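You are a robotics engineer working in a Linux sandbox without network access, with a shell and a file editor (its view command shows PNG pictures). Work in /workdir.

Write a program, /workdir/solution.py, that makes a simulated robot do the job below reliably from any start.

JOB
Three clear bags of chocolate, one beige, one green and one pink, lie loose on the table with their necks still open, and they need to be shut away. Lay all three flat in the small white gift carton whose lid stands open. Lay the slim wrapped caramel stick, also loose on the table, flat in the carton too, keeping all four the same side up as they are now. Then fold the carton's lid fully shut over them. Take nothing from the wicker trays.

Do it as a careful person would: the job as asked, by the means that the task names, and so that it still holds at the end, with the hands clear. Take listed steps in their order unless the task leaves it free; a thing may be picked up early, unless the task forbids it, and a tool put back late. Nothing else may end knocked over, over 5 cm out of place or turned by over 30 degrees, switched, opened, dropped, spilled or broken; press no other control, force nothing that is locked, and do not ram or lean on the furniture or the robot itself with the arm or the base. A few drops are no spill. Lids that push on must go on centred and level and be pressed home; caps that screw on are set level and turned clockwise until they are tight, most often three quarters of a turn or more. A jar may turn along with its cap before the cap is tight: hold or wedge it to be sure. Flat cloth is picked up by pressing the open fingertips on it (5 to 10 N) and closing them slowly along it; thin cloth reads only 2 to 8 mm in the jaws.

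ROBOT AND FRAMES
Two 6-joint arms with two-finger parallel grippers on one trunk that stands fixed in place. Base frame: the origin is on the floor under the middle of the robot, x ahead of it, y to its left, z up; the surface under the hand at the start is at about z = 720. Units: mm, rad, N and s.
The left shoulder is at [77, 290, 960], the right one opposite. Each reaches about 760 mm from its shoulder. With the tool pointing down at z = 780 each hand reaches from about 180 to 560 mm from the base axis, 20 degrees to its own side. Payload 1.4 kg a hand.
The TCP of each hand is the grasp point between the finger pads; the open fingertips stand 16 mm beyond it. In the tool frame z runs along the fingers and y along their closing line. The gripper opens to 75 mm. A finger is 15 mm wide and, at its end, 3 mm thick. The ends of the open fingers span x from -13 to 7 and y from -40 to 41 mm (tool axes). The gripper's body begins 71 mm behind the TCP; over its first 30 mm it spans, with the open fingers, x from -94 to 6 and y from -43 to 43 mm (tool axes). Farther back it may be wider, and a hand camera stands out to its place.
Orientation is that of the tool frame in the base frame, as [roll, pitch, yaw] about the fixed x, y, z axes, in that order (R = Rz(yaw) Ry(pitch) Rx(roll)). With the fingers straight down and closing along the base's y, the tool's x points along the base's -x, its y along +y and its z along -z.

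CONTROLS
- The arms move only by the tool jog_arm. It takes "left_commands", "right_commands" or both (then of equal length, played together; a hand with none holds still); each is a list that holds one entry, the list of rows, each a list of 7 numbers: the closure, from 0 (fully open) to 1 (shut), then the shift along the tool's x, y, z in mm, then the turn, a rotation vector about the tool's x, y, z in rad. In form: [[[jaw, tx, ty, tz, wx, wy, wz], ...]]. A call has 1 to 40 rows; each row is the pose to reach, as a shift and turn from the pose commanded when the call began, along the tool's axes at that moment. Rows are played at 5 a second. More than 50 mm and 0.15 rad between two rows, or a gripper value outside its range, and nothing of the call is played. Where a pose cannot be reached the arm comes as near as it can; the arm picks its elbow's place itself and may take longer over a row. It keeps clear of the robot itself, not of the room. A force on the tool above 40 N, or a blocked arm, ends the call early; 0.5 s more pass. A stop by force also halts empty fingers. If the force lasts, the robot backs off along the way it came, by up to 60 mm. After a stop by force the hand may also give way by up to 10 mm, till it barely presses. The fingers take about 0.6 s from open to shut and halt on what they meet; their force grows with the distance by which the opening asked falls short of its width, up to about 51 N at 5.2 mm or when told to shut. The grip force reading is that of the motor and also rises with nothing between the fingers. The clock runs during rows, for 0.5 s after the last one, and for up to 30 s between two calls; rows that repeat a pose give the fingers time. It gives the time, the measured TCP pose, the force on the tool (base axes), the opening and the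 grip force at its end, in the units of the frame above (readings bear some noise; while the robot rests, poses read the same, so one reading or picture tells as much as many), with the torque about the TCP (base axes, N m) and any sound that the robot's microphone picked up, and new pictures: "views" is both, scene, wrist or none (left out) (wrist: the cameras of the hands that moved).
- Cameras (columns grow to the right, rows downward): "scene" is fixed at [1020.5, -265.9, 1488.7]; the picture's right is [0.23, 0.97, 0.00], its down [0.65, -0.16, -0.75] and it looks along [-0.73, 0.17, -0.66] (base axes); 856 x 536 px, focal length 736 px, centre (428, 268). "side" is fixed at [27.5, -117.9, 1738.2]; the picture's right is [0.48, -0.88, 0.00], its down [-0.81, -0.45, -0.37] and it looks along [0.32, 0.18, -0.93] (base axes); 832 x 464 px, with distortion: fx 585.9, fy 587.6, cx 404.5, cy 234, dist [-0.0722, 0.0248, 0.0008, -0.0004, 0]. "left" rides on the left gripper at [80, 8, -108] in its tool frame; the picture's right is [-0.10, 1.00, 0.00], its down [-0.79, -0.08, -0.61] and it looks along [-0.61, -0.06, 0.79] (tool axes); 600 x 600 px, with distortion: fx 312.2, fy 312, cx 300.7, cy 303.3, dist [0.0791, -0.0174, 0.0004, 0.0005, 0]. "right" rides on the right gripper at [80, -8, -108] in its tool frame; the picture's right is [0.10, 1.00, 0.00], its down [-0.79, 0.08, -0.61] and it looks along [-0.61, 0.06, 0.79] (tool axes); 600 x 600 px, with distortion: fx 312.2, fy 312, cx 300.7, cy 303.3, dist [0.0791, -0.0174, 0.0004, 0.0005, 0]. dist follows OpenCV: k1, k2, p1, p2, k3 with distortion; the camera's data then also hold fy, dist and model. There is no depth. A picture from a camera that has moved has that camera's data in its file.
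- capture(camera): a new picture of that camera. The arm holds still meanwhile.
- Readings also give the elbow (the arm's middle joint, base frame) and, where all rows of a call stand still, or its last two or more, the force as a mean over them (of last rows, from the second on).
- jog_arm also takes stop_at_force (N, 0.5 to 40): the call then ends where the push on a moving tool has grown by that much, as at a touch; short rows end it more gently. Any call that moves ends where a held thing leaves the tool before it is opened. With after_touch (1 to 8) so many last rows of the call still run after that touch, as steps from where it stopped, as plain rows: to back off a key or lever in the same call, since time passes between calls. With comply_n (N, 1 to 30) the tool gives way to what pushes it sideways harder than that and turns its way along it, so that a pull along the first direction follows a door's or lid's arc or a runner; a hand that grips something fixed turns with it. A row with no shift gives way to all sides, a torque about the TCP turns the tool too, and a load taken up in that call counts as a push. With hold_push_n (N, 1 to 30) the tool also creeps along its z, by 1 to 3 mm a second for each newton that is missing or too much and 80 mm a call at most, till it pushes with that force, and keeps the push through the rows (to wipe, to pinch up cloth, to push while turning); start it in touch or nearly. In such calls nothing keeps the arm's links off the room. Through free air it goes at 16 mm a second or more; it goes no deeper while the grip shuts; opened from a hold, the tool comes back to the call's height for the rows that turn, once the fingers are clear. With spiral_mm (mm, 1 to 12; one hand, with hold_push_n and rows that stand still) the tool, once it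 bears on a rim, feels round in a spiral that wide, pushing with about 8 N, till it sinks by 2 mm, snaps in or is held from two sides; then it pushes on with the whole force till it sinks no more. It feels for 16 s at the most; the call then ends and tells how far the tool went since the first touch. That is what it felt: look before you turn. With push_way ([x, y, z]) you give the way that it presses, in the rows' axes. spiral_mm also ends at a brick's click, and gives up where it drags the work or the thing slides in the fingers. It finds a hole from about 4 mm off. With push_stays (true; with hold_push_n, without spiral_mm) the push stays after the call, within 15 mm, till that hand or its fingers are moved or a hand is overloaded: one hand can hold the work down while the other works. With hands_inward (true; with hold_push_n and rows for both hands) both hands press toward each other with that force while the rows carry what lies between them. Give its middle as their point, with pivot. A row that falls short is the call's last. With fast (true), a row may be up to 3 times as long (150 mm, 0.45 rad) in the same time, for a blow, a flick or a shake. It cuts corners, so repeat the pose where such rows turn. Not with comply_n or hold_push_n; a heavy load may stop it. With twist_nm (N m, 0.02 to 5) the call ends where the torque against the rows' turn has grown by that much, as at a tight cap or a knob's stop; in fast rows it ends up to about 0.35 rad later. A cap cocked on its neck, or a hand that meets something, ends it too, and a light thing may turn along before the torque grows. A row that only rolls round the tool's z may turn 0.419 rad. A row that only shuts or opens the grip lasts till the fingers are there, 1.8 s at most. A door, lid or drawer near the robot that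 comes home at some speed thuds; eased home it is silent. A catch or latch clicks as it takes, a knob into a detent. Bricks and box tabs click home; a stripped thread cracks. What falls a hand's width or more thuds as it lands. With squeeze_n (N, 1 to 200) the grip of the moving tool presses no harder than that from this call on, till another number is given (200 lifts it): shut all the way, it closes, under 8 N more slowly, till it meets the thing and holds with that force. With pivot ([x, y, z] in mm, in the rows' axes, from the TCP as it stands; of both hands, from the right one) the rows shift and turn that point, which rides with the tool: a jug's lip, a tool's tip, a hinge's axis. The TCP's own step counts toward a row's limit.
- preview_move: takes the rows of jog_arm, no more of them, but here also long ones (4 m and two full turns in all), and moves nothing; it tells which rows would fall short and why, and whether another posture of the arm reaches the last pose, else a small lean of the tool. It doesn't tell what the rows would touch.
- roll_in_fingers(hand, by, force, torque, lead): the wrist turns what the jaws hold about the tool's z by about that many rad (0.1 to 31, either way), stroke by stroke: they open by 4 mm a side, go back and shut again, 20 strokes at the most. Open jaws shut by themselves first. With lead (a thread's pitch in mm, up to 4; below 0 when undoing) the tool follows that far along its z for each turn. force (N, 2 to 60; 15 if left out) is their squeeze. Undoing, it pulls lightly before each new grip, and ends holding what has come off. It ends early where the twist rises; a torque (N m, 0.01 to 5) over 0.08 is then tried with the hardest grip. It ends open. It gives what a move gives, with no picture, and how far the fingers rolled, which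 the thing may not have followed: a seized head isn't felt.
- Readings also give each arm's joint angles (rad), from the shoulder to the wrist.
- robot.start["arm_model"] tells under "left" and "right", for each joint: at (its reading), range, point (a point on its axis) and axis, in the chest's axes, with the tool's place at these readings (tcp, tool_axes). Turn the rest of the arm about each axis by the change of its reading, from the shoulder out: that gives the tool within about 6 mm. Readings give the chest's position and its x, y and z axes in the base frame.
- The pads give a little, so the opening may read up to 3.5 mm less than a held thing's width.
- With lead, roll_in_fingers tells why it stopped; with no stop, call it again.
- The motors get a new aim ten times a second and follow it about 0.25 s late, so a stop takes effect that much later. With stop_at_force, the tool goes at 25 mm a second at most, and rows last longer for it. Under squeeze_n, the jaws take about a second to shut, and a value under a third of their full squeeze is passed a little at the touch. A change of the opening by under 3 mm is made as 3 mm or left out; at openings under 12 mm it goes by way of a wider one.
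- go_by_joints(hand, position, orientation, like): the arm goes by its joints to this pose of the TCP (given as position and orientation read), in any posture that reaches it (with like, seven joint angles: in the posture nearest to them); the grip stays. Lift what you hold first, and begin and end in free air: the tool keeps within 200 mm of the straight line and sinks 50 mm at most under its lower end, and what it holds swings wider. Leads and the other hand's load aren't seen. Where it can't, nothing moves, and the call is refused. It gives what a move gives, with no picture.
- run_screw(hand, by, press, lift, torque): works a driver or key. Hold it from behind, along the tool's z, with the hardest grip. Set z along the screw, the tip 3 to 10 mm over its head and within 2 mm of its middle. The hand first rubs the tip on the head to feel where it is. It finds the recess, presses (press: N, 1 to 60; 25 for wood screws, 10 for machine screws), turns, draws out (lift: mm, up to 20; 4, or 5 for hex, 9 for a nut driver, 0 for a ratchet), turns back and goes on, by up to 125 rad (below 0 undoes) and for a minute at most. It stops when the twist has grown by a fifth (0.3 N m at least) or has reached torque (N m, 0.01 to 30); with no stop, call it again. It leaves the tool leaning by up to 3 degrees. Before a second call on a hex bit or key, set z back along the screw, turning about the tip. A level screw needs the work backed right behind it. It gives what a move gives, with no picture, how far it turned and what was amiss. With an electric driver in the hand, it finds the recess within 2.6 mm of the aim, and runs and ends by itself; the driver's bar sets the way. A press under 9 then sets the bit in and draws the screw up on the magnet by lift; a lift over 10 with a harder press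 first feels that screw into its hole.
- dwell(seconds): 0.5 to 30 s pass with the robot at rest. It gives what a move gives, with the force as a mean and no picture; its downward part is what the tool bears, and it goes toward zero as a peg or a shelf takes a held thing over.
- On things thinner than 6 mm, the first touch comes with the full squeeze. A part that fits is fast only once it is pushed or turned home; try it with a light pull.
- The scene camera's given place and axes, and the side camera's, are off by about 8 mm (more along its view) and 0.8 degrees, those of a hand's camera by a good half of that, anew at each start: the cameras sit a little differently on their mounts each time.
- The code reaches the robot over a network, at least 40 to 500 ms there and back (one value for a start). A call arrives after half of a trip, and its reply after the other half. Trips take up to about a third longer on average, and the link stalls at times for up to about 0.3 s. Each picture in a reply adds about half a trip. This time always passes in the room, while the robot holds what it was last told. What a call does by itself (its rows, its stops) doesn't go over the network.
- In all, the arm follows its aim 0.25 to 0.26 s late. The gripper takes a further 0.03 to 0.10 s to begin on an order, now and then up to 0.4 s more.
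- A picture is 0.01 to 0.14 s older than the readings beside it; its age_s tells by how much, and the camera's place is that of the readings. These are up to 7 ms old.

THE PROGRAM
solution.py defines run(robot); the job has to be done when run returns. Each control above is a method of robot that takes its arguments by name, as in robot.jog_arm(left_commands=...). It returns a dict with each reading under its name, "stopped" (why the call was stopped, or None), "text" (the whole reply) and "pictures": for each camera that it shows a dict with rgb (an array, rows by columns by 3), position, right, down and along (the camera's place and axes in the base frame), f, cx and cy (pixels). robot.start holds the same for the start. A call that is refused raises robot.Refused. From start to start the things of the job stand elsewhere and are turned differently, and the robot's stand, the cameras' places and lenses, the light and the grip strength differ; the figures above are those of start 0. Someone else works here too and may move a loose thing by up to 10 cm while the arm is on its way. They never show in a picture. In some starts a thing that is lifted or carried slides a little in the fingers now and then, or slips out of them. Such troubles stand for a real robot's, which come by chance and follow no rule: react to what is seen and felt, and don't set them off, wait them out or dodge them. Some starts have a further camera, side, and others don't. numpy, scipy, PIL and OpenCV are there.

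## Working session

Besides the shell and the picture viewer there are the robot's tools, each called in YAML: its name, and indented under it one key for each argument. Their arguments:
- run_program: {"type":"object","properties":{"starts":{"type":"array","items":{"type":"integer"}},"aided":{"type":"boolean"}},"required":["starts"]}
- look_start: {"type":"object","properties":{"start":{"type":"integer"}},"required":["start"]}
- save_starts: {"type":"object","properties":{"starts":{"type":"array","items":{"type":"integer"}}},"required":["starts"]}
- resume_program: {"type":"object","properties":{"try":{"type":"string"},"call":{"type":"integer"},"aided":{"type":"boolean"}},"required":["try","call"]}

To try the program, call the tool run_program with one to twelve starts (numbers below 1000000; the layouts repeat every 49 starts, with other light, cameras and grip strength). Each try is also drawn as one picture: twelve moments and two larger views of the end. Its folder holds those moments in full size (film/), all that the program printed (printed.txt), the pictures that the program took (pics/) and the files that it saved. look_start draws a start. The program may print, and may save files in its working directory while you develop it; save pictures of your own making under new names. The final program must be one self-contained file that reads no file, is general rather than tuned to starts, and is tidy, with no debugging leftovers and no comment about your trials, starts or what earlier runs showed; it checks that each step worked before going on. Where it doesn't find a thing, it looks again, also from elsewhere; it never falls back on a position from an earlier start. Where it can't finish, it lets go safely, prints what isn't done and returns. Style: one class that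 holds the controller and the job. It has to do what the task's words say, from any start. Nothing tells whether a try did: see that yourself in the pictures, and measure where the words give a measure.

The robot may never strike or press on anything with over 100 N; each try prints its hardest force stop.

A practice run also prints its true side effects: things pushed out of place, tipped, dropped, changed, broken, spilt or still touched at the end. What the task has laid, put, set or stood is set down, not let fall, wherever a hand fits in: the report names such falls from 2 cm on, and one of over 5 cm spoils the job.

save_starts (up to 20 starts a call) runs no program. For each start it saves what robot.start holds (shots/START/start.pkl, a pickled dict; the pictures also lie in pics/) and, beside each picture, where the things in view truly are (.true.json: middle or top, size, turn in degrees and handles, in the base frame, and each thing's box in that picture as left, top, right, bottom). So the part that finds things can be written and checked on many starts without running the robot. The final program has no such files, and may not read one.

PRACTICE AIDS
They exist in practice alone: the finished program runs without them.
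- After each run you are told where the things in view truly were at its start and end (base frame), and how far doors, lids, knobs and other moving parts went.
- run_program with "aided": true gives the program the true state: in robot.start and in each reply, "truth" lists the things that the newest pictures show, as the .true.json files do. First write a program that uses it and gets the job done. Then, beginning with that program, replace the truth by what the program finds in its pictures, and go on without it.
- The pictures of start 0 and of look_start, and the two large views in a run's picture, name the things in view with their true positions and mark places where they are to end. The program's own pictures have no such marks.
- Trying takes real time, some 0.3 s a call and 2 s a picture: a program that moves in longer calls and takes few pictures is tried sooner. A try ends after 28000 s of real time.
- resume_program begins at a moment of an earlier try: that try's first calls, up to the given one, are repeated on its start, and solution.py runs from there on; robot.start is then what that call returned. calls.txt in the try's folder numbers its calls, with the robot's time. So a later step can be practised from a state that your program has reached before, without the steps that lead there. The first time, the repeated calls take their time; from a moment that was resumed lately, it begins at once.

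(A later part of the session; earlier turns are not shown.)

```bash
cd /workdir && cat src/a_head.py src/b_geo.py src/c_arm.py
```

```text
"""Lay three chocolate bags and a caramel stick in a gift carton and fold its lid shut.

The carton, whose shape is known, also serves to calibrate each arm and its camera. Every
packet is found again from close by before it is gripped, and is set down on a stack in the
middle of the carton. Poses are 4 x 4 matrices in the base frame; units are mm, rad and N.
"""
from itertools import product
from types import SimpleNamespace as Record

import cv2
import numpy as np
from numpy.linalg import inv, norm
from scipy.optimize import least_squares
from scipy.spatial.transform import Rotation

DEG = np.pi / 180
HANDS = {"left": 1, "right": -1}

# The table's height, the middle and half sizes of the area that is searched, and the places
# in it at which the hands' cameras are aimed in turn when a thing doesn't show.
TABLE = 720.0
AREA_MIDDLE, AREA = (480, 30), (360, 660)
SEARCH = [(330, 0), (330, -200), (330, 200), (560, 250), (560, -150), (560, 50), (330, 400)]

# The carton's frame lies on the table under its middle, with x toward the hinge.
HALF_WIDTH, HALF_LENGTH, RIM, FLOOR = 55.3, 80.5, 38.6, 4.0
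LID, FLAP, LID_OPEN = 111.0, 16.0, 121 * DEG

# A packet's frame lies under its middle, with x toward the neck. Film and sweet are half
# sizes; the sweet's middle lies at x = sweet_at. Closing jaws straighten it from up to SKEW.
BAG = Record(name="bag", film=(63, 23), sweet=(36.5, 16), sweet_at=-20, grip=43.5, thick=8.5)
STICK = Record(name="caramel stick", film=(57, 14), sweet=(32.5, 6), sweet_at=-13, grip=28.5, thick=7.0)
SKEW = 30 * DEG

# The arm: which readings are joints, their lag by friction, the links' masses (kg), the
# joints' usual give under load (rad per N m) and the usual error of their readings. At
# home, straight ahead and pointing down, the TCP lies about where it is read.
JOINTS = [0, 1, 3, 4, 5, 6]
LAG = np.array([3.7, 10.0, 5.7, 4.5, 5.5, 5.2]) * 1e-3
MASSES = np.array([0, 1.47, 0.98, 0.47, 0.4, 0.7])
SAG = np.array([0, 0.6, 0.4, 4.5, 6, 0]) * 1e-3
MISREAD = np.array([0.4, 0.3, 0.3, 2.5, 2.5, 2.5]) * DEG
HOME = np.array([0, 0.2, 1.66, 1.285, 1.571, 0])

# The hand in its tool frame: the widest opening, the point of touch, the open fingers' tips and a
# finger's corners as the camera sees them, and balls (x, y, z, radius) that fill the hand.
JAW = 75.0
TIP = np.array([4.0, 0, 16])
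SEEN_TIPS = np.array([[5.2, 39.5, 14.6], [5.2, -39.5, 14.6]])
FINGER_OUTLINE = np.array([[9, -1, 16], [9, 4, 16], [-13, -1, 10], [-38, -1, -25],
                           [-60, -1, -60], [7, 33, -58]])
FINGER_BALLS = np.array([[2, 2, 12, 4], [-7, 2, 11, 4], [0, 3, 0, 6], [-14, 3, -2, 6],
                         [-2, 4, -18, 8], [-25, 4, -18, 8], [-4, 5, -38, 11], [-42, 5, -38, 11],
                         [-8, 5, -60, 15], [-42, 5, -60, 15], [-70, 5, -64, 14]])
TIP_BALLS = 12
PALM_BALLS = np.array([[x, y, -82, 20] for x in (-14, -74) for y in (-27, 0, 27)]
                      + [[-44, 0, z, 36] for z in (-110, -140, -170)]
                      + [[80, 0, -113, 22], [50, 0, -122, 12], [20, 0, -128, 12]])

# The robot's base plate and mast, with the room that it keeps round them: middles and half sizes.
TRUNK = [((0, 0, 810), (176, 450, 56)), ((-60, 0, 1000), (90, 200, 1000))]

# How far the jaws part to let go, and how far a packet and, in all, the carton are slid to make room.
RELEASE, NUDGE, SHOVE = 10.0, 65.0, 38.0


def pose(position=(0, 0, 0), turn=(0, 0, 0)):
    """Poses from positions and rotation vectors, which broadcast against each other."""
    position, turn = np.broadcast_arrays(np.asarray(position, float), np.asarray(turn, float))
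    out = np.zeros(position.shape[:-1] + (4, 4))
    rotation = Rotation.from_rotvec(turn.reshape(-1, 3).copy()).as_matrix()
    out[..., :3, :3] = rotation.reshape(out.shape[:-2] + (3, 3))
    out[..., :3, 3], out[..., 3, 3] = position, 1
    return out


def shift(x=0.0, y=0.0, z=0.0):
    return pose(np.stack(np.broadcast_arrays(x, y, z), -1))


def spin(axis, angle):
    return pose(turn=np.multiply.outer(angle, np.eye(3)["xyz".index(axis)]))


def on_table(x, y, yaw):
    return shift(x, y, TABLE) @ spin("z", yaw)


def from_axes(position, axes):
    return pose(position, Rotation.from_matrix(np.transpose(axes)).as_rotvec())


def hand_pose(frame, facing=0.0, pitch=0.0, lean=0.0):
    """Tool poses with the fingertips at a frame's origin; pitch swings them the way they face."""
    return frame @ spin("z", facing) @ spin("x", lean) @ spin("y", np.pi - pitch) @ pose(-TIP)


def yaw_of(frame):
    return np.arctan2(frame[..., 1, 0], frame[..., 0, 0])


def levelled(frame):
    return on_table(frame[0, 3], frame[1, 3], yaw_of(frame))


def turn_of(frame):
    return Rotation.from_matrix(frame[..., :3, :3]).as_rotvec()


def apart(one, other):
    """Distance between two frames as seen from above."""
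    return norm(one[..., :2, 3] - other[..., :2, 3], axis=-1)


def carry(frame, points):
    """Points (n x 3) given in one frame or many, expressed in the parent frame."""
    return points @ np.swapaxes(frame[..., :3, :3], -1, -2) + frame[..., None, :3, 3]


def place_of(frame, point):
    return frame[..., :3, :3] @ point + frame[..., :3, 3]


def angle_about(axis, one, other):
    """The turn about a unit axis that takes one direction to the other."""
    return np.arctan2(np.cross(one, other) @ axis,
                      (one * other).sum(-1) - (one @ axis) * (other @ axis))


def crossing(eyes, guesses):
    """Where the rays from the eyes through guesses at one point meet."""
    rays = (guesses - eyes) / norm(guesses - eyes, axis=1, keepdims=True)
    weights = 1.003 * np.eye(3) - rays[:, :, None] * rays[:, None]
    return np.linalg.solve(weights.sum(0), np.einsum("nij,nj->i", weights, guesses))


def wrap(angle, period=2 * np.pi):
    return (angle + period / 2) % period - period / 2


def ramp(value, zero, one):
    return np.clip((value - zero) / (one - zero), 0, 1)


def grid(*axes):
    """All combinations of the given values, one flat array for each axis."""
    return [a.ravel().astype(float) for a in np.meshgrid(*axes, indexing="ij")]


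def span(limit, step):
    return np.arange(-int(limit / step), int(limit / step) + 1) * step


def project(view, points, camera=None):
    """Pixels at which a view shows the points."""
    camera = view.camera if camera is None else camera
    local = (points - camera[:3, 3]) @ camera[:3, :3]
    depth = np.maximum(local[..., 2], 1e-3)
    x, y = np.clip(local[..., 0] / depth, -1.5, 1.5), np.clip(local[..., 1] / depth, -1.5, 1.5)
    k1, k2, p1, p2, k3 = view.dist
    r = np.minimum(x * x + y * y, 2.5)
    gain = 1 + r * (k1 + r * (k2 + r * k3))
    return np.stack([x * gain + 2 * p1 * x * y + p2 * (r + 2 * x * x),
                     y * gain + 2 * p2 * x * y + p1 * (r + 2 * y * y)], -1) * view.f + view.centre


def along_ray(view, frame, heights):
    """A frame moved, along the camera's line of sight to it, to each of these heights."""
    ray = (view.camera - frame)[:3, 3]
    return pose(np.outer(heights - frame[2, 3], ray / ray[2])) @ frame


def sample(image, pixels, outside=0.0):
    """Values of an image at a list or a table of pixels."""
    table = pixels.reshape(-1, pixels.shape[-2], 2).astype(np.float32)
    values = cv2.remap(image, table, None, cv2.INTER_LINEAR, borderValue=outside)
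    return values.reshape(pixels.shape[:-1] + image.shape[2:])


def blur(image, sigma):
    return cv2.GaussianBlur(image.astype(np.float32), (0, 0), sigma)


def distance_to(mask):
    """Distance of each cell to a mask, in cells; below zero within it."""
    outside, inside = (cv2.distanceTransform(np.uint8(part), cv2.DIST_L2, 5) for part in (~mask, mask))
    return outside.clip(0, 99) - inside


def cover(mask, pixels):
    """Mark the convex hull of the pixels in a mask."""
    cv2.fillConvexPoly(mask, cv2.convexHull(np.round(pixels).astype(np.int32)), 1)


def outline_of(shape):
    """Points in pairs just inside a packet's long edges, from its foot to its neck."""
    x, y = grid(np.linspace(-1, 1, 7), (-1, 1))
    return np.c_[x * (shape.film[0] - 4), y * (shape.film[1] - 4), 4 + 0 * x]


def carton_faces(lid):
    """Corners of the four walls, the floor, the lid and its flap in the carton's frame."""
    foot = np.array([[1, 1, 0], [1, -1, 0], [-1, -1, 0], [-1, 1, 0]]) * [HALF_WIDTH, HALF_LENGTH, 0]
    rim = foot + [0, 0, RIM]
    out, inward = np.array([[-np.cos(lid), 0, np.sin(lid)], [-np.sin(lid), 0, -np.cos(lid)]])
    fold = rim[:2] + (LID - 2.3) * out + [[0, -2, 0], [0, 2, 0]]
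    walls = [[foot[i], foot[i - 1], rim[i - 1], rim[i]] for i in range(4)]
    return np.array(walls + [foot + [0, 0, 2],
                             [rim[0], rim[1], rim[1] + LID * out, rim[0] + LID * out],
                             [fold[0], fold[1], fold[1] + FLAP * inward, fold[0] + FLAP * inward]])


def unobstructed(points, eye, lid):
    """Which points the carton leaves in sight of the eye (all in the carton's frame)."""
    rays = eye - points
    length = norm(rays, axis=-1)
    free = np.ones(length.shape, bool)
    for face in carton_faces(lid):
        sides = face[[1, 3]] - face[0]
        normal = np.cross(*sides)
        part = ((face[0] - points) @ normal) / (rays @ normal + 1e-9)
        hit = (points + part[..., None] * rays - face[0]) @ sides.T / (sides ** 2).sum(1)
        free &= ~((part * length > 0.5) & (part < 1) & (abs(hit - 0.5) < 0.5).all(-1))
    return free


def carton_edges(eye, lid):
    """Points on the carton's edges that the eye can see, and the edges' directions there."""
    faces = carton_faces(lid)
    lines = [wall[pair] for wall in faces[:4] for pair in ([0, 1], [2, 3], [0, 3])]
    lines += [faces[5][pair] for pair in ([1, 2], [2, 3], [3, 0])] + [faces[6][[2, 3]]]
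    points, along = [], []
    for a, b in lines:
        count = int(norm(b - a) / 8)
        points += [a + (b - a) * (i + 0.5) / count for i in range(count)]
        along += [(b - a) / norm(b - a)] * count
    seen = unobstructed(np.array(points), eye, lid)
    return np.array(points)[seen], np.array(along)[seen]



class CartonPacker:
    """The robot's controller and the job. A step that fails raises RuntimeError."""

    def __init__(self, robot):
        self.robot, self.readings = robot, dict(robot.start)
        self.arms = {hand: self.make_arm(hand) for hand in HANDS}
        self.nudges = {name: np.eye(4) for name in robot.start["pictures"] if name not in HANDS}
        self.carton = self.home = self.clutter = self.stray = None
        self.loose, self.packed, self.tried = [], [], []
        self.random = np.random.default_rng(0)

    # ------------------------------------------------------------------ the arm's geometry

    def make_arm(self, hand):
        start = self.readings
        model = {key: np.array(value) for key, value in start["arm_model"][hand].items()}
        chest = from_axes(start["chest position"], start["chest axes"])
        axes, points = model["axis"][JOINTS] @ chest[:3, :3].T, carry(chest, model["point"][JOINTS])
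        axes /= norm(axes, axis=1, keepdims=True)
        twists = np.zeros((6, 4, 4))
        twists[:, :3, :3], twists[:, :3, 3] = np.cross(np.eye(3), axes[:, None]), np.cross(points, axes)
        tool = pose(start[f"{hand}_position"],
                    Rotation.from_euler("xyz", start[f"{hand}_orientation"]).as_rotvec())
        mount = inv(tool) @ self.camera_pose(start["pictures"][hand])
        return Record(hand=hand, axes=axes, points=points, twists=twists,
                      at=model["at"][JOINTS], limits=model["range"][JOINTS].T,
                      tool=chest @ from_axes(model["tcp"], model["tool_axes"]),
                      wrist=points[5] + axes[5] * (axes[5] @ (points[4] - points[5])),
                      given_mount=mount, mount=mount, offset=np.zeros(6), sag=SAG, base=np.zeros(3),
                      lead=np.zeros(6), jaw=start[f"{hand}_width"], held=None)

    def joints(self, arm):
        return np.array(self.readings[f"{arm.hand}_joint angles"])[JOINTS]

    def opening(self, arm):
        return self.readings[f"{arm.hand}_width"]

    @staticmethod
    def chain(arm, joints):
        """Tool pose, joint points and joint axes of the ideal arm at these angles."""
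        turn = (joints - arm.at)[..., None, None]
        links = np.eye(4) + np.sin(turn) * arm.twists + (1 - np.cos(turn)) * (arm.twists @ arm.twists)
        for i in range(1, 6):
            links[..., i, :, :] = links[..., i - 1, :, :] @ links[..., i, :, :]
        lines = links[..., :3, :3] @ np.dstack([arm.points, arm.axes])
        return links[..., 5, :, :] @ arm.tool, lines[..., 0] + links[..., :3, 3], lines[..., 1]

    def misreading(self, arm, joints):
        """What the true joint angles have over those read: an offset, and sag under weight."""
        tool, points, axes = self.chain(arm, joints)
        middles = (points + np.concatenate([points[..., 1:, :], tool[..., None, :3, 3]], -2)) / 2
        arms = (np.triu(np.ones((6, 6))) * MASSES) @ middles
        arms -= np.cumsum(MASSES[::-1])[::-1, None] * points
        return arm.offset + arm.sag * (np.cross(arms, [0, 0, -9.81e-3]) * axes).sum(-1)

    def tool_at(self, arm, joints=None):
        """The true tool pose at these readings, or at the present ones."""
        joints = self.joints(arm) if joints is None else joints
        return pose(arm.base) @ self.chain(arm, joints + self.misreading(arm, joints))[0]

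    def joints_for(self, arm, tool):
        """Readings nearest to these true tool poses, and the room left to the arm's limits."""
        (pan, tilt, _, _, lean, roll), (base, shoulder, elbow, hinge) = arm.axes, arm.points[:4]

        def tilted(angle):
            return pose(turn=np.multiply.outer(angle, tilt))[..., :3, :3]

        motion = pose(-arm.base) @ tool @ inv(arm.tool)
        heading = angle_about(pan, arm.wrist - base, place_of(motion, arm.wrist) - base)
        motion = pose(base, np.multiply.outer(-heading, pan)) @ pose(-base) @ motion
        pitch = angle_about(tilt, roll, motion[..., :3, :3] @ roll)
        goal = place_of(motion, arm.wrist) + tilted(pitch) @ (hinge - arm.wrist) - shoulder
        upper, fore = elbow - shoulder, hinge - elbow
        cosine = ((goal ** 2).sum(-1) - upper @ upper - fore @ fore) / (2 * norm(upper) * norm(fore))
        bend = np.arccos(np.clip(cosine, -1, 0.98)) - angle_about(tilt, upper, fore)
        lift = angle_about(tilt, upper + tilted(bend) @ fore, goal)
        rest = tilted(-pitch) @ motion[..., :3, :3]
        joints = wrap(arm.at + np.stack([heading, lift, bend, pitch - lift - bend,
                                         angle_about(lean, roll, rest @ roll),
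                                         angle_about(roll, lean @ rest, lean)], -1))
        joints -= self.misreading(arm, joints)
        room = np.minimum(joints - arm.limits[0], arm.limits[1] - joints).min(-1)
        return np.clip(joints, *arm.limits), np.minimum(room, 0.98 - cosine)

    # ------------------------------------------------------------------ moving

    def jog(self, arm, steps, **options):
        """Play tool poses, given from the one now commanded, with the jaws at arm.jaw."""
        origin = np.eye(4)
        for first in range(0, len(steps), 40):
            part = inv(origin) @ steps[first:first + 40]
            rows = np.c_[np.full(len(part), 1 - arm.jaw / JAW).clip(0, 1), part[:, :3, 3], turn_of(part)]
            self.readings.update(self.robot.jog_arm(**{f"{arm.hand}_commands": [rows.tolist()]}, **options))
            if self.readings["stopped"]:
                arm.lead = np.zeros(6)
                raise RuntimeError(f"the {arm.hand} arm was stopped: {self.readings['stopped']}")
            origin = origin @ part[-1]

    def follow(self, arm, waypoints, pace):
        """Go through joint angles, at most pace mm a row, leading each joint by its friction."""
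        here = self.joints(arm)
        aims = [here + arm.lead]
        for there in waypoints:
            tools = self.chain(arm, np.linspace(here, there, 9))[0]
            steps = inv(tools[:-1]) @ tools[1:]
            length = 8 * max(norm(steps[:, :3, 3], axis=1).max(), 330 * norm(turn_of(steps), axis=1).max())
            eased = np.sin(np.linspace(0, np.pi / 2, int(length * np.pi / 2 / pace) + 2)[1:]) ** 2
            arm.lead = np.where(abs(there - here) > 1e-3, np.sign(there - here) * LAG,
                                arm.lead.clip(-LAG, LAG))
            aims += list(here + eased[:, None] * (there - here) + arm.lead)
            here = there
        tools = self.chain(arm, np.clip(aims, *arm.limits))[0]
        self.jog(arm, inv(tools[0]) @ tools[1:])

    @staticmethod
    def slack(arm, tool):
        """By how much the tool's height may miss its aim in free air; it grows with the reach."""
        return 2.5 + apart(tool, pose(arm.points[0])) / 200

    def slide(self, arm, tool):
        """Move a short way through free air, and correct till the tool has arrived."""
        goal = self.joints_for(arm, tool)[0]
        for _ in range(3):
            self.follow(arm, [goal], 16)
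            arm.lead += (goal - self.joints(arm)) / 2
            miss = norm((self.tool_at(arm) - tool)[:3, 3] / [3, 3, self.slack(arm, tool)])
            if miss < 0.7:
                return
        if miss > 2.2:
            raise RuntimeError(f"the {arm.hand} hand stays short of its aim")

    def travel(self, arm, goal):
        """Go to joint angles round whatever stands in the way."""
        if abs(goal - self.joints(arm)).max() > 0.02:
            self.follow(arm, self.route(arm, goal), 28 if arm.held else 36)

    def lift(self, arm, height):
        tools = shift(z=np.array([0.3, 1]) * height) @ self.tool_at(arm)
        self.follow(arm, self.joints_for(arm, tools)[0], 16)

    def lower(self, arm, tool, deepest, firm=1):
        """Sink in steps onto what lies at the tool pose and ease off. Gives the height above it.

        The joints are soft, so a touch shows as the tool staying short of its aim.
        """
        give = firm * self.slack(arm, tool)
        for aim in range(8, -deepest - 1, -4):
            goal = self.joints_for(arm, shift(z=aim) @ tool)[0]
            self.follow(arm, [goal], 6)
            arm.lead += goal - self.joints(arm)
            height = self.tool_at(arm)[2, 3] - tool[2, 3]
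            if height - aim > (give if aim < -give else 2.2 * give):
                break
        push, arm.lead = arm.lead, arm.lead.clip(-LAG, LAG) / 2
        pushing, resting = self.chain(arm, self.joints(arm) + [push, arm.lead])[0]
        self.jog(arm, inv(pushing) @ resting[None])
        return height

    def set_jaw(self, arm, width):
        """Open or shut the jaws, gently, with the arm at rest."""
        if width != arm.jaw:
            rows, arm.jaw = 4 if width else 8, min(width, JAW)
            self.jog(arm, np.tile(np.eye(4), (rows, 1, 1)), squeeze_n=10)
```

```bash
cd /workdir && cat src/d_see.py; cat src/dev.py
```

```text
    # ------------------------------------------------------------------ pictures

    def look(self, name):
        """A new picture, with its camera and with soft maps of what its pixels show."""
        picture = self.robot.capture(camera=name)["pictures"][name]
        view = Record(name=name, hand=name in HANDS, ridges=None, packets=None,
                      f=np.array([picture["f"], picture.get("fy", picture["f"])]),
                      centre=np.array([picture["cx"], picture["cy"]]) - 0.5,
                      dist=picture.get("dist", np.zeros(5)), rgb=blur(picture["rgb"], 0.7))
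        view.hidden = np.zeros(view.rgb.shape[:2], np.float32)
        if view.hand:
            arm = self.arms[name]
            view.joints, view.camera = self.joints(arm), self.tool_at(arm) @ arm.mount
            view.hidden[int(project(view, np.array([6, 0, -55]), arm.mount)[1]):] = 1
            for side in (1, -1):
                finger = (FINGER_OUTLINE + [0, self.opening(arm) / 2, 0]) * [1, side, 1]
                cover(view.hidden, project(view, finger, arm.mount))
        else:
            view.camera = self.nudges[name] @ self.camera_pose(picture)
        red, green, blue = np.moveaxis(np.log(view.rgb + 12), 2, 0)
        yellow, warm, light = (red + green) / 2 - blue, red - green, view.rgb.max(2)
        wood = (yellow > 0.45) & (warm > 0) & (warm < 0.6 * yellow) & (light > 90)
        tone, warmth, view.light = ([float(np.median(m[wood])) for m in (yellow, warm, light)]
                                    if wood.sum() > 2000 else (0.85, 0.22, 200))
        view.pale = 1 - yellow / tone
        view.rosy = warm - warmth * yellow / tone
        lit = ramp(light / view.light, 0.3, 0.45)
        bleached = ramp(view.pale, 0.36, 0.54)
        tinted = np.maximum(ramp(view.pale, 0.93, 0.85), ramp(abs(view.rosy), 0.06, 0.12))
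        view.wood = lit * (1 - bleached) * ramp(abs(view.rosy), 0.2, 0.12)
        view.film = lit * bleached * tinted
        view.white = lit * bleached * (1 - tinted)
        view.dark = np.float32(light < 0.22 * view.light)
        view.hidden = np.maximum(cv2.dilate(view.hidden, np.ones((5, 5))),
                                 cv2.erode(view.dark, np.ones((9, 9))))
        return view

    def tour(self, arm, postures, count):
        """Pictures from the first of the postures and then from others, as unlike as can be."""
        traits = np.c_[postures, (self.tool_at(arm, postures) @ arm.mount)[:, :3, 3] / 80]
        novelty = np.full(len(postures), np.inf)
        for _ in postures[:count]:
            i = novelty.argmax()
            novelty = np.minimum(novelty, norm(traits - traits[i], axis=1))
            self.travel(arm, postures[i])
            yield self.look(arm.hand)

    @staticmethod
    def camera_pose(picture):
        return from_axes(picture["position"], [picture[axis] for axis in ("right", "down", "along")])

    @staticmethod
    def fingertips(arm, views):
        """Pixels of the open fingers' tips: the topmost patches that stay dark in all the views."""
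        dark = ramp(np.max([view.rgb.max(2) / view.light for view in views], 0), 0.65, 0.4)
        tips = []
        for corner in np.round(project(views[0], SEEN_TIPS, arm.given_mount)).astype(int) - 35:
            patch = dark[corner[1]:, corner[0]:][:80, :70]
            rows = patch.sum(1, keepdims=True) + 1e-6
            patch = patch * np.clip((60 - rows.cumsum(0)) / rows + 1, 0, 1) + 1e-9
            tips.append(corner + (patch * np.indices(patch.shape)).sum((1, 2))[::-1] / patch.sum())
        return np.array(tips)

    # ------------------------------------------------------------------ seeing the carton

    @staticmethod
    def ridge_maps(view):
        """Soft maps of the picture's edges, one for each of eight directions."""
        if view.ridges is None:
            shade = np.dstack([np.log(view.rgb.mean(2) + 12), 0.9 * view.pale])
            gx, gy = (cv2.Sobel(shade, -1, i, 1 - i, scale=1 / 8) for i in (1, 0))
            maps = []
            for angle in np.arange(8) * np.pi / 8:
                c, s = float(np.cos(angle)), float(np.sin(angle))
                across = norm(c * gx + s * gy, axis=2) - 1.5 * norm(c * gy - s * gx, axis=2)
                edge = ramp(across, 0.005, 0.06) * (1 - view.hidden)
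                maps.append(np.pad(blur(edge, 3 if view.hand else 2), 1))
            view.ridges = np.array(maps, np.float16)
        return view.ridges

    def align_carton(self, view, frame, lids, reach, swing, plane=np.eye(4)):
        """The lid angle and the carton's frame, shifted in a plane, that best meet the picture's edges."""
        ridges = self.ridge_maps(view)
        offsets = np.stack(grid(span(reach, 3), span(reach, 3)), -1) @ plane[:3, :2].T
        likely, best = 1 - 0.04 * (norm(offsets, axis=1) / reach) ** 2, (-1, frame, lids[0])
        for yaw, lid in product(span(swing, 3 * DEG), lids):
            turned = frame @ spin("z", yaw)
            points, along = carton_edges((inv(turned) @ view.camera)[:3, 3], lid)
            way = project(view, carry(turned, points + along)) - project(view, carry(turned, points))
            layer = np.round(np.arctan2(-way[:, 0], way[:, 1]) * 8 / np.pi).astype(int) % 8
            pixels = project(view, carry(turned, points) + offsets[:, None]) + 1.5
            column = np.clip(pixels[..., 0], 0, ridges.shape[2] - 1).astype(int)
            row = np.clip(pixels[..., 1], 0, ridges.shape[1] - 1).astype(int)
            score = ridges[layer, row, column].sum(1, float) / np.sqrt(len(points)) * likely
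            if score.max() > best[0]:
                best = (score.max(), pose(offsets[score.argmax()]) @ turned, lid)
        return best[1:]

    @staticmethod
    def nearest_edges(view, points, ahead, width):
        """For model edge points: the picture's edge nearby, its normal, weight and visibility."""
        pixels = project(view, points)
        way = project(view, ahead) - pixels
        way /= norm(way, axis=1, keepdims=True) + 1e-9
        normal, steps = way[:, ::-1] * [1, -1], span(width + 1, 0.25)
        lines = pixels[:, None] + steps[:, None] * normal[:, None]
        colour = np.mean([sample(view.rgb, lines + i * way[:, None]) for i in range(-2, 3)], 0)
        shade = colour @ [[1 / 3, 0.75], [1 / 3, 0.75], [1 / 3, -1.5]]
        slope = norm(shade[:, 4:] - shade[:, :-4], axis=2) / (colour.mean((1, 2))[:, None] + 20)
        clear = sample(view.hidden, lines[:, abs(steps) < 3], 1.0).max(1) < 0.01
        steps = steps[2:-2]
        peak = (slope * np.exp(-0.25 * (steps / width) ** 2)).argmax(1)
        weight = ramp(slope[np.arange(len(peak)), peak], 0.01, 0.05)
        weight *= clear & (abs(steps[peak]) < width)
        return pixels + steps[peak, None] * normal, normal, weight, clear

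    def fit_carton(self, view, frame, lid, doubt=1.0, hinge=1e-4):
        """Refine the carton's frame and lid angle; doubt scales how far it may leave the table."""
        play = np.array([1e3, 1e3, doubt, 0.003 * doubt, 0.003 * doubt, 10, hinge])
        state = np.zeros(7)
        for width in (9, 6, 4, 3, 2) if view.hand else (5, 3, 2, 2):
            now, angle = frame @ pose(state[:3], state[3:6]), lid + state[6]
            points, along = carton_edges((inv(now) @ view.camera)[:3, 3], angle)
            target, normal, weight, clear = self.nearest_edges(
                view, carry(now, points), carry(now, points + along), width)
            swing = np.cross([0, 1, 0], points - [HALF_WIDTH, 0, RIM])
            swing[points[:, 2] < RIM + 1e-3] = 0

            def misfit(x):
                placed = carry(frame @ pose(x[:3], x[3:6]), points + swing * (lid + x[6] - angle))
                across = ((project(view, placed) - target) * normal).sum(1)
                return np.r_[weight * np.arctan(across * 3 / width) * width / 3, x / play]

            found = least_squares(misfit, state, x_scale=[1, 1, 1] + [0.005] * 4, max_nfev=15)
            state = found.x
        met = (weight > 0.3) & (abs(found.fun[:-7]) < 0.75 * weight)
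        return Record(frame=frame @ pose(state[:3], state[3:6]), lid=lid + state[6], met=met.sum(),
                      share=met.sum() / max(clear.sum(), 1),
                      spread=np.linalg.pinv(found.jac.T @ found.jac, hermitian=True)[:6, :6])

    @staticmethod
    def carton_guesses(view, lid):
        """Frames at which a view shows a pale patch of the carton's outline, best first."""
        x, y, yaw = grid(np.arange(200, 700, 14), np.arange(-350, 420, 14), np.arange(24) * 15 * DEG)
        frames, faces = on_table(x, y, yaw), carton_faces(lid)
        corners = np.array([faces[4], faces[4] + [0, 0, RIM - 2], faces[5]])
        points = np.vstack([*corners, *(corners + np.roll(corners, 1, 1)) / 2])
        vote = blur((view.white + 0.5 * view.film - view.wood) * (1 - view.hidden), 3)

        def likeness(part):
            pixels = project(view, carry(part, points))
            middle = pixels.mean(1, keepdims=True)
            return sum(weight * sample(vote, middle + scale * (pixels - middle)).mean(1)
                       for scale, weight in ((0.4, 1), (0.85, 1), (1.25, -1)))

        score, guesses = np.concatenate([likeness(part) for part in np.array_split(frames, 8)]), []
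        for _ in range(12):
            i = score.argmax()
            guesses.append(frames[i])
            score[(apart(frames, frames[i]) < 50) & (abs(wrap(yaw - yaw[i])) < 35 * DEG)] = -9
        return guesses

    def match_carton(self, views, frame, lids, reach=12, swing=3.5 * DEG):
        """Each view's fit of the carton near a frame; of several lid angles, the best is refined."""
        hinge = 2 * DEG if len(lids) > 1 else 1e-4
        return [self.fit_carton(view, *self.align_carton(view, frame, lids, reach, swing),
                                30 if view.hand and self.home is None else 3, hinge) for view in views]

    def search_carton(self, views):
        """The carton as the views show it, wherever it stands; None if they don't."""
        lid, fits = self.carton.lid if self.carton else LID_OPEN, []
        for guesses in zip(*(self.carton_guesses(view, lid) for view in views)):
            for view, guess in zip(views, guesses):
                fits += self.match_carton([view], guess, [lid], 40, 21.5 * DEG)
                fits += self.match_carton([view], levelled(fits[-1].frame) @ spin("z", np.pi), [lid], 24)
            if any(fit.met > 100 and fit.share > 0.88 for fit in fits):
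                break
        if self.carton and not self.best_fit(fits, 0.85):
            for near in (self.carton, self.best_fit(fits, 0) or self.carton):
                fits += self.match_carton(views, near.frame, np.arange(60, 151, 4) * DEG, 24, 9.5 * DEG)
        return self.best_fit(fits, 0.6)

    @staticmethod
    def best_fit(fits, share):
        """The best of the fits that meet at least this share of the edges in sight, or None."""
        return max((fit for fit in fits if fit.share > share and fit.met > 25),
                   key=lambda fit: fit.met * fit.share ** 2, default=None)

    def track_carton(self, views):
        """Bring the carton's place up to date; if it was moved, search with every camera."""
        fit = self.best_fit(self.match_carton(views, self.carton.frame, [self.carton.lid]), 0.7)
        if not fit or apart(fit.frame, self.carton.frame) > 8:
            fit = self.find_carton([*self.nudges, *HANDS])
        self.carton = Record(frame=levelled(fit.frame), lid=fit.lid)

    def sight_carton(self, view, turns):
        """The carton as an uncalibrated hand's camera shows it, turned in one of these ways, or None."""
        fits = []
        for turn, depth in product(turns, span(30, 10)):
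            guess = pose(depth * view.camera[:3, 2]) @ self.carton.frame @ spin("z", turn)
            aligned = self.align_carton(view, guess, [self.carton.lid], 66, 12.5 * DEG, view.camera)
            fits.append(self.fit_carton(view, *aligned, doubt=30))
        return self.best_fit(fits, 0.8)

    def register(self, view, reach):
        """Set a view's camera right by where it shows the carton. Gives the correction, or None."""
        fit = self.best_fit(self.match_carton([view], self.carton.frame, [self.carton.lid], reach), 0.7)
        if not fit:
            return None
        nudge = self.carton.frame @ inv(fit.frame)
        view.camera = nudge @ view.camera
        return nudge

    # ------------------------------------------------------------------ seeing the packets

    def top_view(self, view, frame, half_x, half_y, step=1):
        """Pixels of a grid on a frame's plane (rows along x), and which of them are out of sight."""
        x, y = np.meshgrid(span(half_x, step), span(half_y, step), indexing="ij")
        points = carry(frame, np.dstack([x, y, 0 * x]))
        pixels, into = project(view, points), inv(self.carton.frame)
        free = unobstructed(carry(into, points[1::3, 1::3]), (into @ view.camera)[:3, 3], self.carton.lid)
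        behind = cv2.dilate(cv2.resize(np.float32(~free), x.shape[::-1]), np.ones((5, 5)))
        hidden = np.maximum(view.hidden, cv2.dilate(view.dark, np.ones((5, 5))))
        return pixels, np.maximum(sample(hidden, pixels, 1.0), behind)

    def in_carton(self, frame):
        return (abs((inv(self.carton.frame) @ frame)[:2, 3]) < [HALF_WIDTH, HALF_LENGTH]).all()

    def spot_packets(self, view):
        """Everything on the table that a view shows to be a bag or a stick."""
        step = 3
        pixels, hidden = self.top_view(view, shift(*AREA_MIDDLE, TABLE + 4), *AREA, step)
        wood, film, white = (sample(m, pixels) * (1 - hidden)
                             for m in (view.wood, view.film, view.white))
        other = 1 - wood - film - white - hidden
        within = film + 0.2 * white - wood - other
        around = wood + 0.5 * (white + hidden) - 0.5 * (other + film)
        x, y = np.meshgrid(span(81, step), span(81, step), indexing="ij")
        yaws, found = np.arange(20) * np.pi / 20, []
        for shape in (BAG, STICK):
            scores = []
            for yaw in yaws:
                beyond = np.maximum(abs(x * np.cos(yaw) + y * np.sin(yaw)) - shape.film[0],
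                                    abs(y * np.cos(yaw) - x * np.sin(yaw)) - shape.film[1])
                core, ring = beyond < -1, (beyond > 3) & (beyond < 12)
                scores.append(cv2.filter2D(within, -1, core / core.sum())
                              + cv2.filter2D(around, -1, ring / ring.sum()))
            score, turn = np.max(scores, 0), np.argmax(scores, 0)
            for _ in range(6):
                i, j = np.unravel_index(score.argmax(), score.shape)
                if score[i, j] < 1.15:
                    break
                place = AREA_MIDDLE + (np.array([i, j]) - np.array(score.shape) // 2) * step
                packet = self.fit_packet(view, shape, on_table(*place, yaws[turn[i, j]]))
                packet.score = packet.outline + packet.sweet + score[i, j] - 1
< truncated lines 257-258 >
...cle(score, (int(j), int(i)), 14, 0, -1)
        return found

    def fit_packet(self, view, shape, frame, reach=12, swing=9 * DEG, film=1.0, rosy=None):
        """Refine a packet's frame, within its plane, on the edges of its film and its sweet.

        With the sweet's colour given as rosy, that very packet is meant, and that way round.
        """
        half_x, half_y = (int(half) + reach + 10 for half in shape.film)
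        window = np.s_[half_x - reach:half_x + reach + 1, half_y - reach:half_y + reach + 1]
        shade = np.dstack([np.log(view.rgb.mean(2) + 12), 1.5 * view.rosy, 0.7 * view.pale])
        eye = (inv(frame) @ view.camera)[:3, 3]

        def border(maps, middle, size):
            """Mean of four edge maps (-x, +x, -y, +y) along a rectangle's sides, for each shift."""
            total = 0
            for edge, (axis, sign) in zip(maps, product((0, 1), (-1, 1))):
                length = 2 * int(size[1 - axis] - 2) + 1
                line = cv2.blur(edge.astype(np.float32), (1, length) if axis else (length, 1))
                at = middle + sign * size[axis] * np.eye(2)[axis]
                moved = cv2.warpAffine(line, np.array([[1, 0, -at[1]], [0, 1, -at[0]]]),
                                       line.shape[::-1])
                total = total + moved[window] * (0.3 if axis else 0.2)
            return total

        def slopes(image):
            return [cv2.Sobel(image, -1, i, 1 - i, scale=1 / 8) for i in (0, 1)]

        best = Record(total=-1)
        for yaw in span(swing, max(swing / 15, 1.5 * DEG)):
            turned = frame @ spin("z", yaw)
            pixels, hidden = self.top_view(view, turned @ shift(z=3), half_x, half_y)
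            rise = slopes(sample(np.minimum(view.pale, 0.8), pixels))
            outline = border([np.tanh(np.maximum(sign * g, 0) / 0.09) * (1 - hidden)
                              for g in rise for sign in (1, -1)], 0, shape.film)
            pixels, hidden = self.top_view(view, turned @ shift(z=shape.thick - 1), half_x, half_y)
            gx, gy = (norm(g, axis=2) for g in slopes(sample(shade, pixels)))
            ends, sides = (np.tanh(np.maximum(a - b, 0) / 0.05) * (1 - hidden)
                           for a, b in ((gx, gy), (gy, gx)))
            alike = 0 * hidden if rosy is None else ramp(abs(sample(view.rosy, pixels) - rosy), 0.14, 0.05)
            alike = cv2.blur(alike, (2 * int(shape.sweet[1]) + 1, 2 * int(shape.sweet[0]) + 1))
            for way in (1, -1) if rosy is None else (1,):
                # The sweet's outline takes in those of its sides that face the camera.
                top = np.outer([-1, 1], shape.sweet) + [way * shape.sweet_at, 0]
                corners = np.vstack([top, top + (eye[:2] - top) * (shape.thick - 3) / eye[2]])
                size = np.ptp(corners, axis=0) / 2
                sweet = border([ends, ends, sides, sides], corners.min(0) + size, size)
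                colour = np.roll(alike, -way * shape.sweet_at, 0)[window]
                total = blur(film * outline + sweet + 0.6 * colour, 0.8)
                i, j = np.unravel_index(total.argmax(), total.shape)
                if total[i, j] > best.total:
                    at = turned @ shift(i - reach, j - reach) @ spin("z", (way < 0) * np.pi)
                    best = Record(frame=at, shape=shape, total=total[i, j],
                                  outline=outline[i, j], sweet=sweet[i, j], colour=colour[i, j])
        top = best.frame @ shift(shape.sweet_at, 0, shape.thick - 1)
        pixels = self.top_view(view, top, shape.sweet[0] - 3, shape.sweet[1] - 2)[0]
        best.rosy = np.median(sample(view.rosy, pixels)) if rosy is None else rosy
        return best

    def best_packet(self, view, shape, frames, *search):
        """The best of the fits that begin at these frames."""
        fits = [self.fit_packet(view, shape, frame, *search) for frame in frames]
        return max(fits, key=lambda fit: fit.total)

    def fit_stray(self, view):
        """The best match for the stray packet near where it was left, at any height and slope."""
        points, along = carton_edges((inv(self.carton.frame) @ view.camera)[:3, 3], self.carton.lid)
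        dashes = carry(self.carton.frame, np.stack([points - 4 * along, points + 4 * along], 1))
        cv2.polylines(view.hidden, np.int32(np.round(project(view, dashes))), False, 1, 7)
        shape, rosy = self.stray.shape, self.stray.rosy
        frames = shift(z=np.arange(0, 40, 12)) @ levelled(self.stray.frame)
        rough = self.best_packet(view, shape, frames, 90, 60 * DEG, 0.3, rosy).frame
        height, nod = grid(np.arange(0, 41, 4), np.arange(-2, 3) * 12 * DEG)
        frames = along_ray(view, rough, TABLE + height) @ spin("y", nod)
        return self.best_packet(view, shape, frames[height >= 45 * abs(nod)], 10, 5 * DEG, 0.3, rosy)

    def note_packets(self, views):
        """Replace the list of loose packets by what the views show, the clearest first."""
        self.loose = []
        for view in views:
            view.packets = view.packets or self.spot_packets(view)
        for packet in sorted((p for view in views for p in view.packets), key=lambda p: -p.score):
            offsets = [abs((inv(other.frame) @ packet.frame)[:2, 3]) for other in self.loose]
            near = min(apart(packet.frame, pose(arm.points[0])) for arm in self.arms.values()) < 720
            if (packet.score > 1.25 and near and not self.in_carton(packet.frame)
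                    and not any((offset < [85, 34]).all() for offset in offsets)):
                self.loose.append(packet)

    def map_clutter(self, views):
        """Map, in layers of 20 mm, the distance to space that other things may fill.

        That is where no view sees the table, save on the robot's side of the table's near edge.
        """
        x, y = np.meshgrid(span(AREA[0], 10), span(AREA[1], 10), indexing="ij")
        spots = np.dstack([x, y, 0 * x]) + [*AREA_MIDDLE, TABLE]
        points, bare, covered = spots + np.arange(14)[:, None, None, None] * [0, 0, 20], 0, 0
        for view in views:
            wood = view.wood * (1 - view.hidden) * ramp(abs(view.rosy), 0.14, 0.09)
            wood = cv2.dilate(cv2.erode(blur(wood, 1.5), np.ones((9, 9))), np.ones((7, 7)))
            pixels = project(view, points)
            bare = bare + (sample(wood, pixels) > 0.8)
            covered = covered + (sample(wood + view.hidden, pixels[0], 1.0) < 0.5)
        table = bare[0] > 0.3 * covered
        known = [(p.frame, (*p.shape.film, 1)) for p in self.loose if p.score > 1.5]
        known.append((self.carton.frame @ shift(30), (HALF_WIDTH + 40, HALF_LENGTH + 10, 1)))
        other = ~table & (self.gap(spots[..., None, :], 25, known) > 0)
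        height = 20.0 * (bare == 0).sum(0) * other
        height[(bare[:3] > 0).all(0) | (bare[1:4] > 0).all(0)] = 0
        corners = cv2.approxPolyDP(cv2.convexHull(np.float32(spots[table][:, :2])), 20, True)[:, 0]
        outward = (np.roll(corners, -1, 0) - corners)[:, ::-1] * [1, -1]
        edge = outward[:, 0].argmin()
        near = (spots[..., :2] - corners[edge]) @ outward[edge] > -45 * norm(outward[edge])
        layers = [other | near] + [(height > 20 * level) & ~near for level in range(1, 15)]
        self.clutter = 10 * np.array([distance_to(layer) for layer in layers])


# ---------------------------------------------------------------- DEV ONLY
import builtins, pickle, time, traceback, os
np.set_printoptions(precision=1, suppress=True, linewidth=200)
cv2.setNumThreads(1)
_f = open('out.txt', 'a'); _S = Record(truth={}, n=0, pics=[], job=None, clock=0, t0=time.time())
def log(*a): builtins.print(f'[{_S.n}]', *a, file=_f, flush=True)
def print(*a): builtins.print(*a); log('PRINT', *a)
_N = ['filled almond bag', 'filled matcha bag', 'filled strawberry bag', 'spare caramel slim stick']
def _upd(r):
    t = r.get('truth')
    for a in (t['things'] if isinstance(t, dict) else t) if t else (): _S.truth[a['name']] = a
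def _fr(f): return f'{f[:3, 3]}/{yaw_of(f) / DEG:.1f}'
def _perr(f):
    c = [(norm(f[:2, 3] - _S.truth[n]['centre'][:2]), n) for n in _N if n in _S.truth]
    if not c: return ''
    t = _S.truth[min(c)[1]]; e = inv(shift(*t['centre']) @ shift(z=-4) @ spin('z', (t['yaw'] + 90) * DEG)) @ f
    return f"ERR {t['name'].split()[1]} {_fr(e)} sz{t['size'][2]:.0f}" + (f" tilt{t['tilt']}" if 'tilt' in t else '')
def _cerr(f):
    t = _S.truth.get('gift carton')
    return 'ERR ' + _fr(inv(on_table(*t.get('top', t.get('centre'))[:2], t['yaw'] * DEG)) @ f) if t else ''
class _R:
    def __init__(s, r): s.r = r; s.start = r.start; s.Refused = r.Refused; _upd(r.start)
    def __getattr__(s, n):
        def f(**k):
            t = time.time(); r = getattr(s.r, n)(**k); _S.times[n] = round(_S.times.get(n, 0) + time.time() - t, 1); _S.n += 1; _upd(r); _S.clock = r.get('clock', _S.clock)
            x = [l for l in r['text'].split('\n') if l and not l.startswith(('left_', 'right_', 'clock', 'chest', 'left joints', 'right joints', 'stops so far'))]
            if n == 'jog_arm' and (x or r['stopped']): log('  TEXT', r['stopped'], x)
            for c, p in (r.get('pictures') or {}).items():
                j = _S.job
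                _S.pics.append(dict(name=c, call=_S.n, pic={**p, 'rgb': cv2.imencode('.jpg', p['rgb'][..., ::-1], [1, 94, cv2.IMWRITE_JPEG_SAMPLING_FACTOR, cv2.IMWRITE_JPEG_SAMPLING_FACTOR_444])[1]},
                                    truth={k: v for k, v in _S.truth.items() if k in _N or 'carton' in k}, why=[f.name for f in traceback.extract_stack() if f.name not in ('g', 'f', 'look', 'tour', '<listcomp>')][-1],
                                    state=pickle.dumps({k: v for k, v in vars(j).items() if k not in ('robot', 'clutter', 'readings')} | {'readings': {k: v for k, v in j.readings.items() if k not in ('pictures', 'truth')}})))
            return r
        return f
def _wrap(name, fmt):
    if not hasattr(CartonPacker, name): return
    o = getattr(CartonPacker, name)
    def g(s, *a, **k):
        r = o(s, *a, **k)
        try:
            t = fmt(s, r, *a, **k)
            if t is not None: log(name, t)
        except Exception as e: log(name, 'LOGFAIL', repr(e))
        return r
    setattr(CartonPacker, name, g)
def _in(n): return any(f.name == n for f in traceback.extract_stack())
_wrap('calibrate', lambda s, r, a, V: f"n{len(V)} miss{np.array([v.miss for v in V])} {_cerr(s.carton.frame)}" + ''.join(f"\n    off{a.offset / DEG} sag{a.sag[1:5] * 1e3} m{(inv(a.given_mount) @ a.mount)[:3, 3]}" for a in s.arms.values()) if a.hand == 'right' else None)
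_fo = CartonPacker.follow; _S.moves = []; _S.times = {}
def _follow(s, a, W, *x, **k):
    e = dict(n=_S.n, hand=a.hand, here=s.joints(a), lead=a.lead.copy(), W=np.array(W), why=traceback.extract_stack()[-2].name, held=bool(a.held)); _S.moves.append(e)
    r = _fo(s, a, W, *x, **k); e.update(got=s.joints(a), lead2=a.lead.copy()); return r
CartonPacker.follow = _follow
_wrap('fit_carton', lambda s, r, v, *a, **k: None if _in('search_carton') or _in('calibrate') or (r.share > .8 and (_in('survey') or _in('register'))) else f"p{len(_S.pics) - 1} {v.name} met{r.met} share{r.share:.2f} lid{r.lid / DEG:.1f} {_cerr(r.frame)}")
_wrap('sight_carton', lambda s, r, v, t: f"p{len(_S.pics) - 1} NONE" if not r else None if r.share > .88 else f"p{len(_S.pics) - 1} met{r.met} share{r.share:.2f} {_cerr(r.frame)}")
_wrap('search_carton', lambda s, r, *a: f"{_fr(r.frame)} met{r.met} share{r.share:.2f} {_cerr(r.frame)}" if r else 'NONE')
_wrap('track_carton', lambda s, r, *a: f"{_fr(s.carton.frame)} lid{s.carton.lid / DEG:.1f} {_cerr(s.carton.frame)}" if _in('survey') else None)
_wrap('note_packets', lambda s, r, V: f"p{len(_S.pics) - 1} " + ' | '.join(f"{p.shape.name[:3]} {p.score:.2f} {p.frame[:2, 3].round()}" for p in s.loose))
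_wrap('fit_packet', lambda s, r, v, sh, f, *a, **k: None if _in('spot_packets') or _in('find_stray') or _in('refind') else f"p{len(_S.pics) - 1} {_S.pics[-1]['why']} o{r.outline:.2f} s{r.sweet:.2f} r{r.rosy:.2f} c{r.colour:.2f} t{r.total:.2f} moved{_fr(inv(f) @ r.frame)} {_perr(r.frame)}")
_wrap('best_packet', lambda s, r, v, sh, F, *a: f"p{len(_S.pics) - 1} refind o{r.outline:.2f} s{r.sweet:.2f} r{r.rosy:.2f} t{r.total:.2f} {_perr(r.frame)}" if _in('refind') else None)
_wrap('find_stray', lambda s, r: f"p{len(_S.pics) - 1} s{r.sweet:.2f} c{r.colour:.2f} {_fr(inv(s.carton.frame) @ r.frame)} nod{np.arcsin(-r.frame[2, 0]) / DEG:.0f} {_perr(r.frame)}")
_wrap('count_in', lambda s, r, p, *a: f"{r} {_fr(inv(s.carton.frame) @ p.frame)} carton {_cerr(s.carton.frame)}")
_wrap('plan_nudge', lambda s, r, p: f"{r.cost:.1f} {r.arm.hand} {(r.tools[-1] - r.tools[0])[:2, 3]}" if np.isfinite(r.cost) else 'none')
_wrap('plan_grip', lambda s, b, p, *a: None if _in('find') or a else f"{b.cost:.1f} {b.arm.hand} p{np.arcsin(-b.hold[2, 0]) / DEG:.0f} s{wrap(np.arctan2(b.grip[1, 1], b.grip[0, 1]) - np.pi / 2, np.pi) / DEG:.0f} l{np.arcsin(b.grip[2, 1]) / DEG:.0f} a{place_of(b.grip, TIP)[0]:.0f} w{b.opening:.0f} {'' if b.spot is None else 'RELAY ' + _fr(b.spot)}")
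_wrap('slide', lambda s, r, a, t, *x, **k: f"miss{s.tool_at(a)[:3, 3] - t[:3, 3]}" if norm(s.tool_at(a)[:3, 3] - t[:3, 3]) > 2 else None)
_wrap('lower', lambda s, r, a, t, *x, **k: f"h{r:.1f} d{s.tool_at(a)[:2, 3] - t[:2, 3]} rot{turn_of(inv(t) @ s.tool_at(a)) / DEG} F{s.readings[a.hand + '_force']}")
_wrap('set_jaw', lambda s, r, a, w: f"w{s.opening(a)}" if w == 0 else None)
_wrap('plan_fold', lambda s, r: f"{r.cost:.1f} {r.arm.hand} x{(inv(s.carton.frame) @ r.tools[0])[:3, 0]} z{(inv(s.carton.frame) @ r.tools[0])[:3, 2]}")
_wrap('plan_shove', lambda s, r, a: f"{r.cost:.1f} {r.arm.hand}")
_wrap('attempt', lambda s, r, st, *a: f"{st.__name__} {r} clock{_S.clock} real{time.time() - _S.t0:.0f} cpu{time.process_time():.0f} rss{__import__('resource').getrusage(0).ru_maxrss >> 10}" if st.__name__ != 'park' else None)
def run(robot):
    _S.job = CartonPacker(_R(robot))
    try: _S.job.run()
    except Exception: log(traceback.format_exc()); raise
    finally: log(_S.times, len(_S.pics)); pickle.dump(dict(pics=_S.pics, moves=_S.moves, clutter=_S.job.clutter), open('log.pkl', 'wb'))

_DROP = []
if _DROP:
    _tr = CartonPacker.travel; _dropped = []
    def _travel(s, a, goal):
        k = len(s.packed)
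        if a.held and _in('lay') and not _in('set_down') and k not in _dropped and _DROP[k] is not None:
            _dropped.append(k); W = np.vstack([s.joints(a), s.route(a, goal)])
            Q = np.concatenate([np.linspace(p, q, 20) for p, q in zip(W, W[1:])])
            d = apart(s.tool_at(a, Q) @ a.held.frame, s.carton.frame); i = np.argmax(d <= max(_DROP[k], d[-1]))
            s.follow(a, list(W[1:i // 20 + 1]) + [Q[i]], 28); log('FORCED DROP', _fr(inv(s.carton.frame) @ s.tool_at(a) @ a.held.frame))
            s.set_jaw(a, s.opening(a) + 14); s.set_jaw(a, 0); raise RuntimeError('forced drop')
        return _tr(s, a, goal)
    CartonPacker.travel = _travel
```

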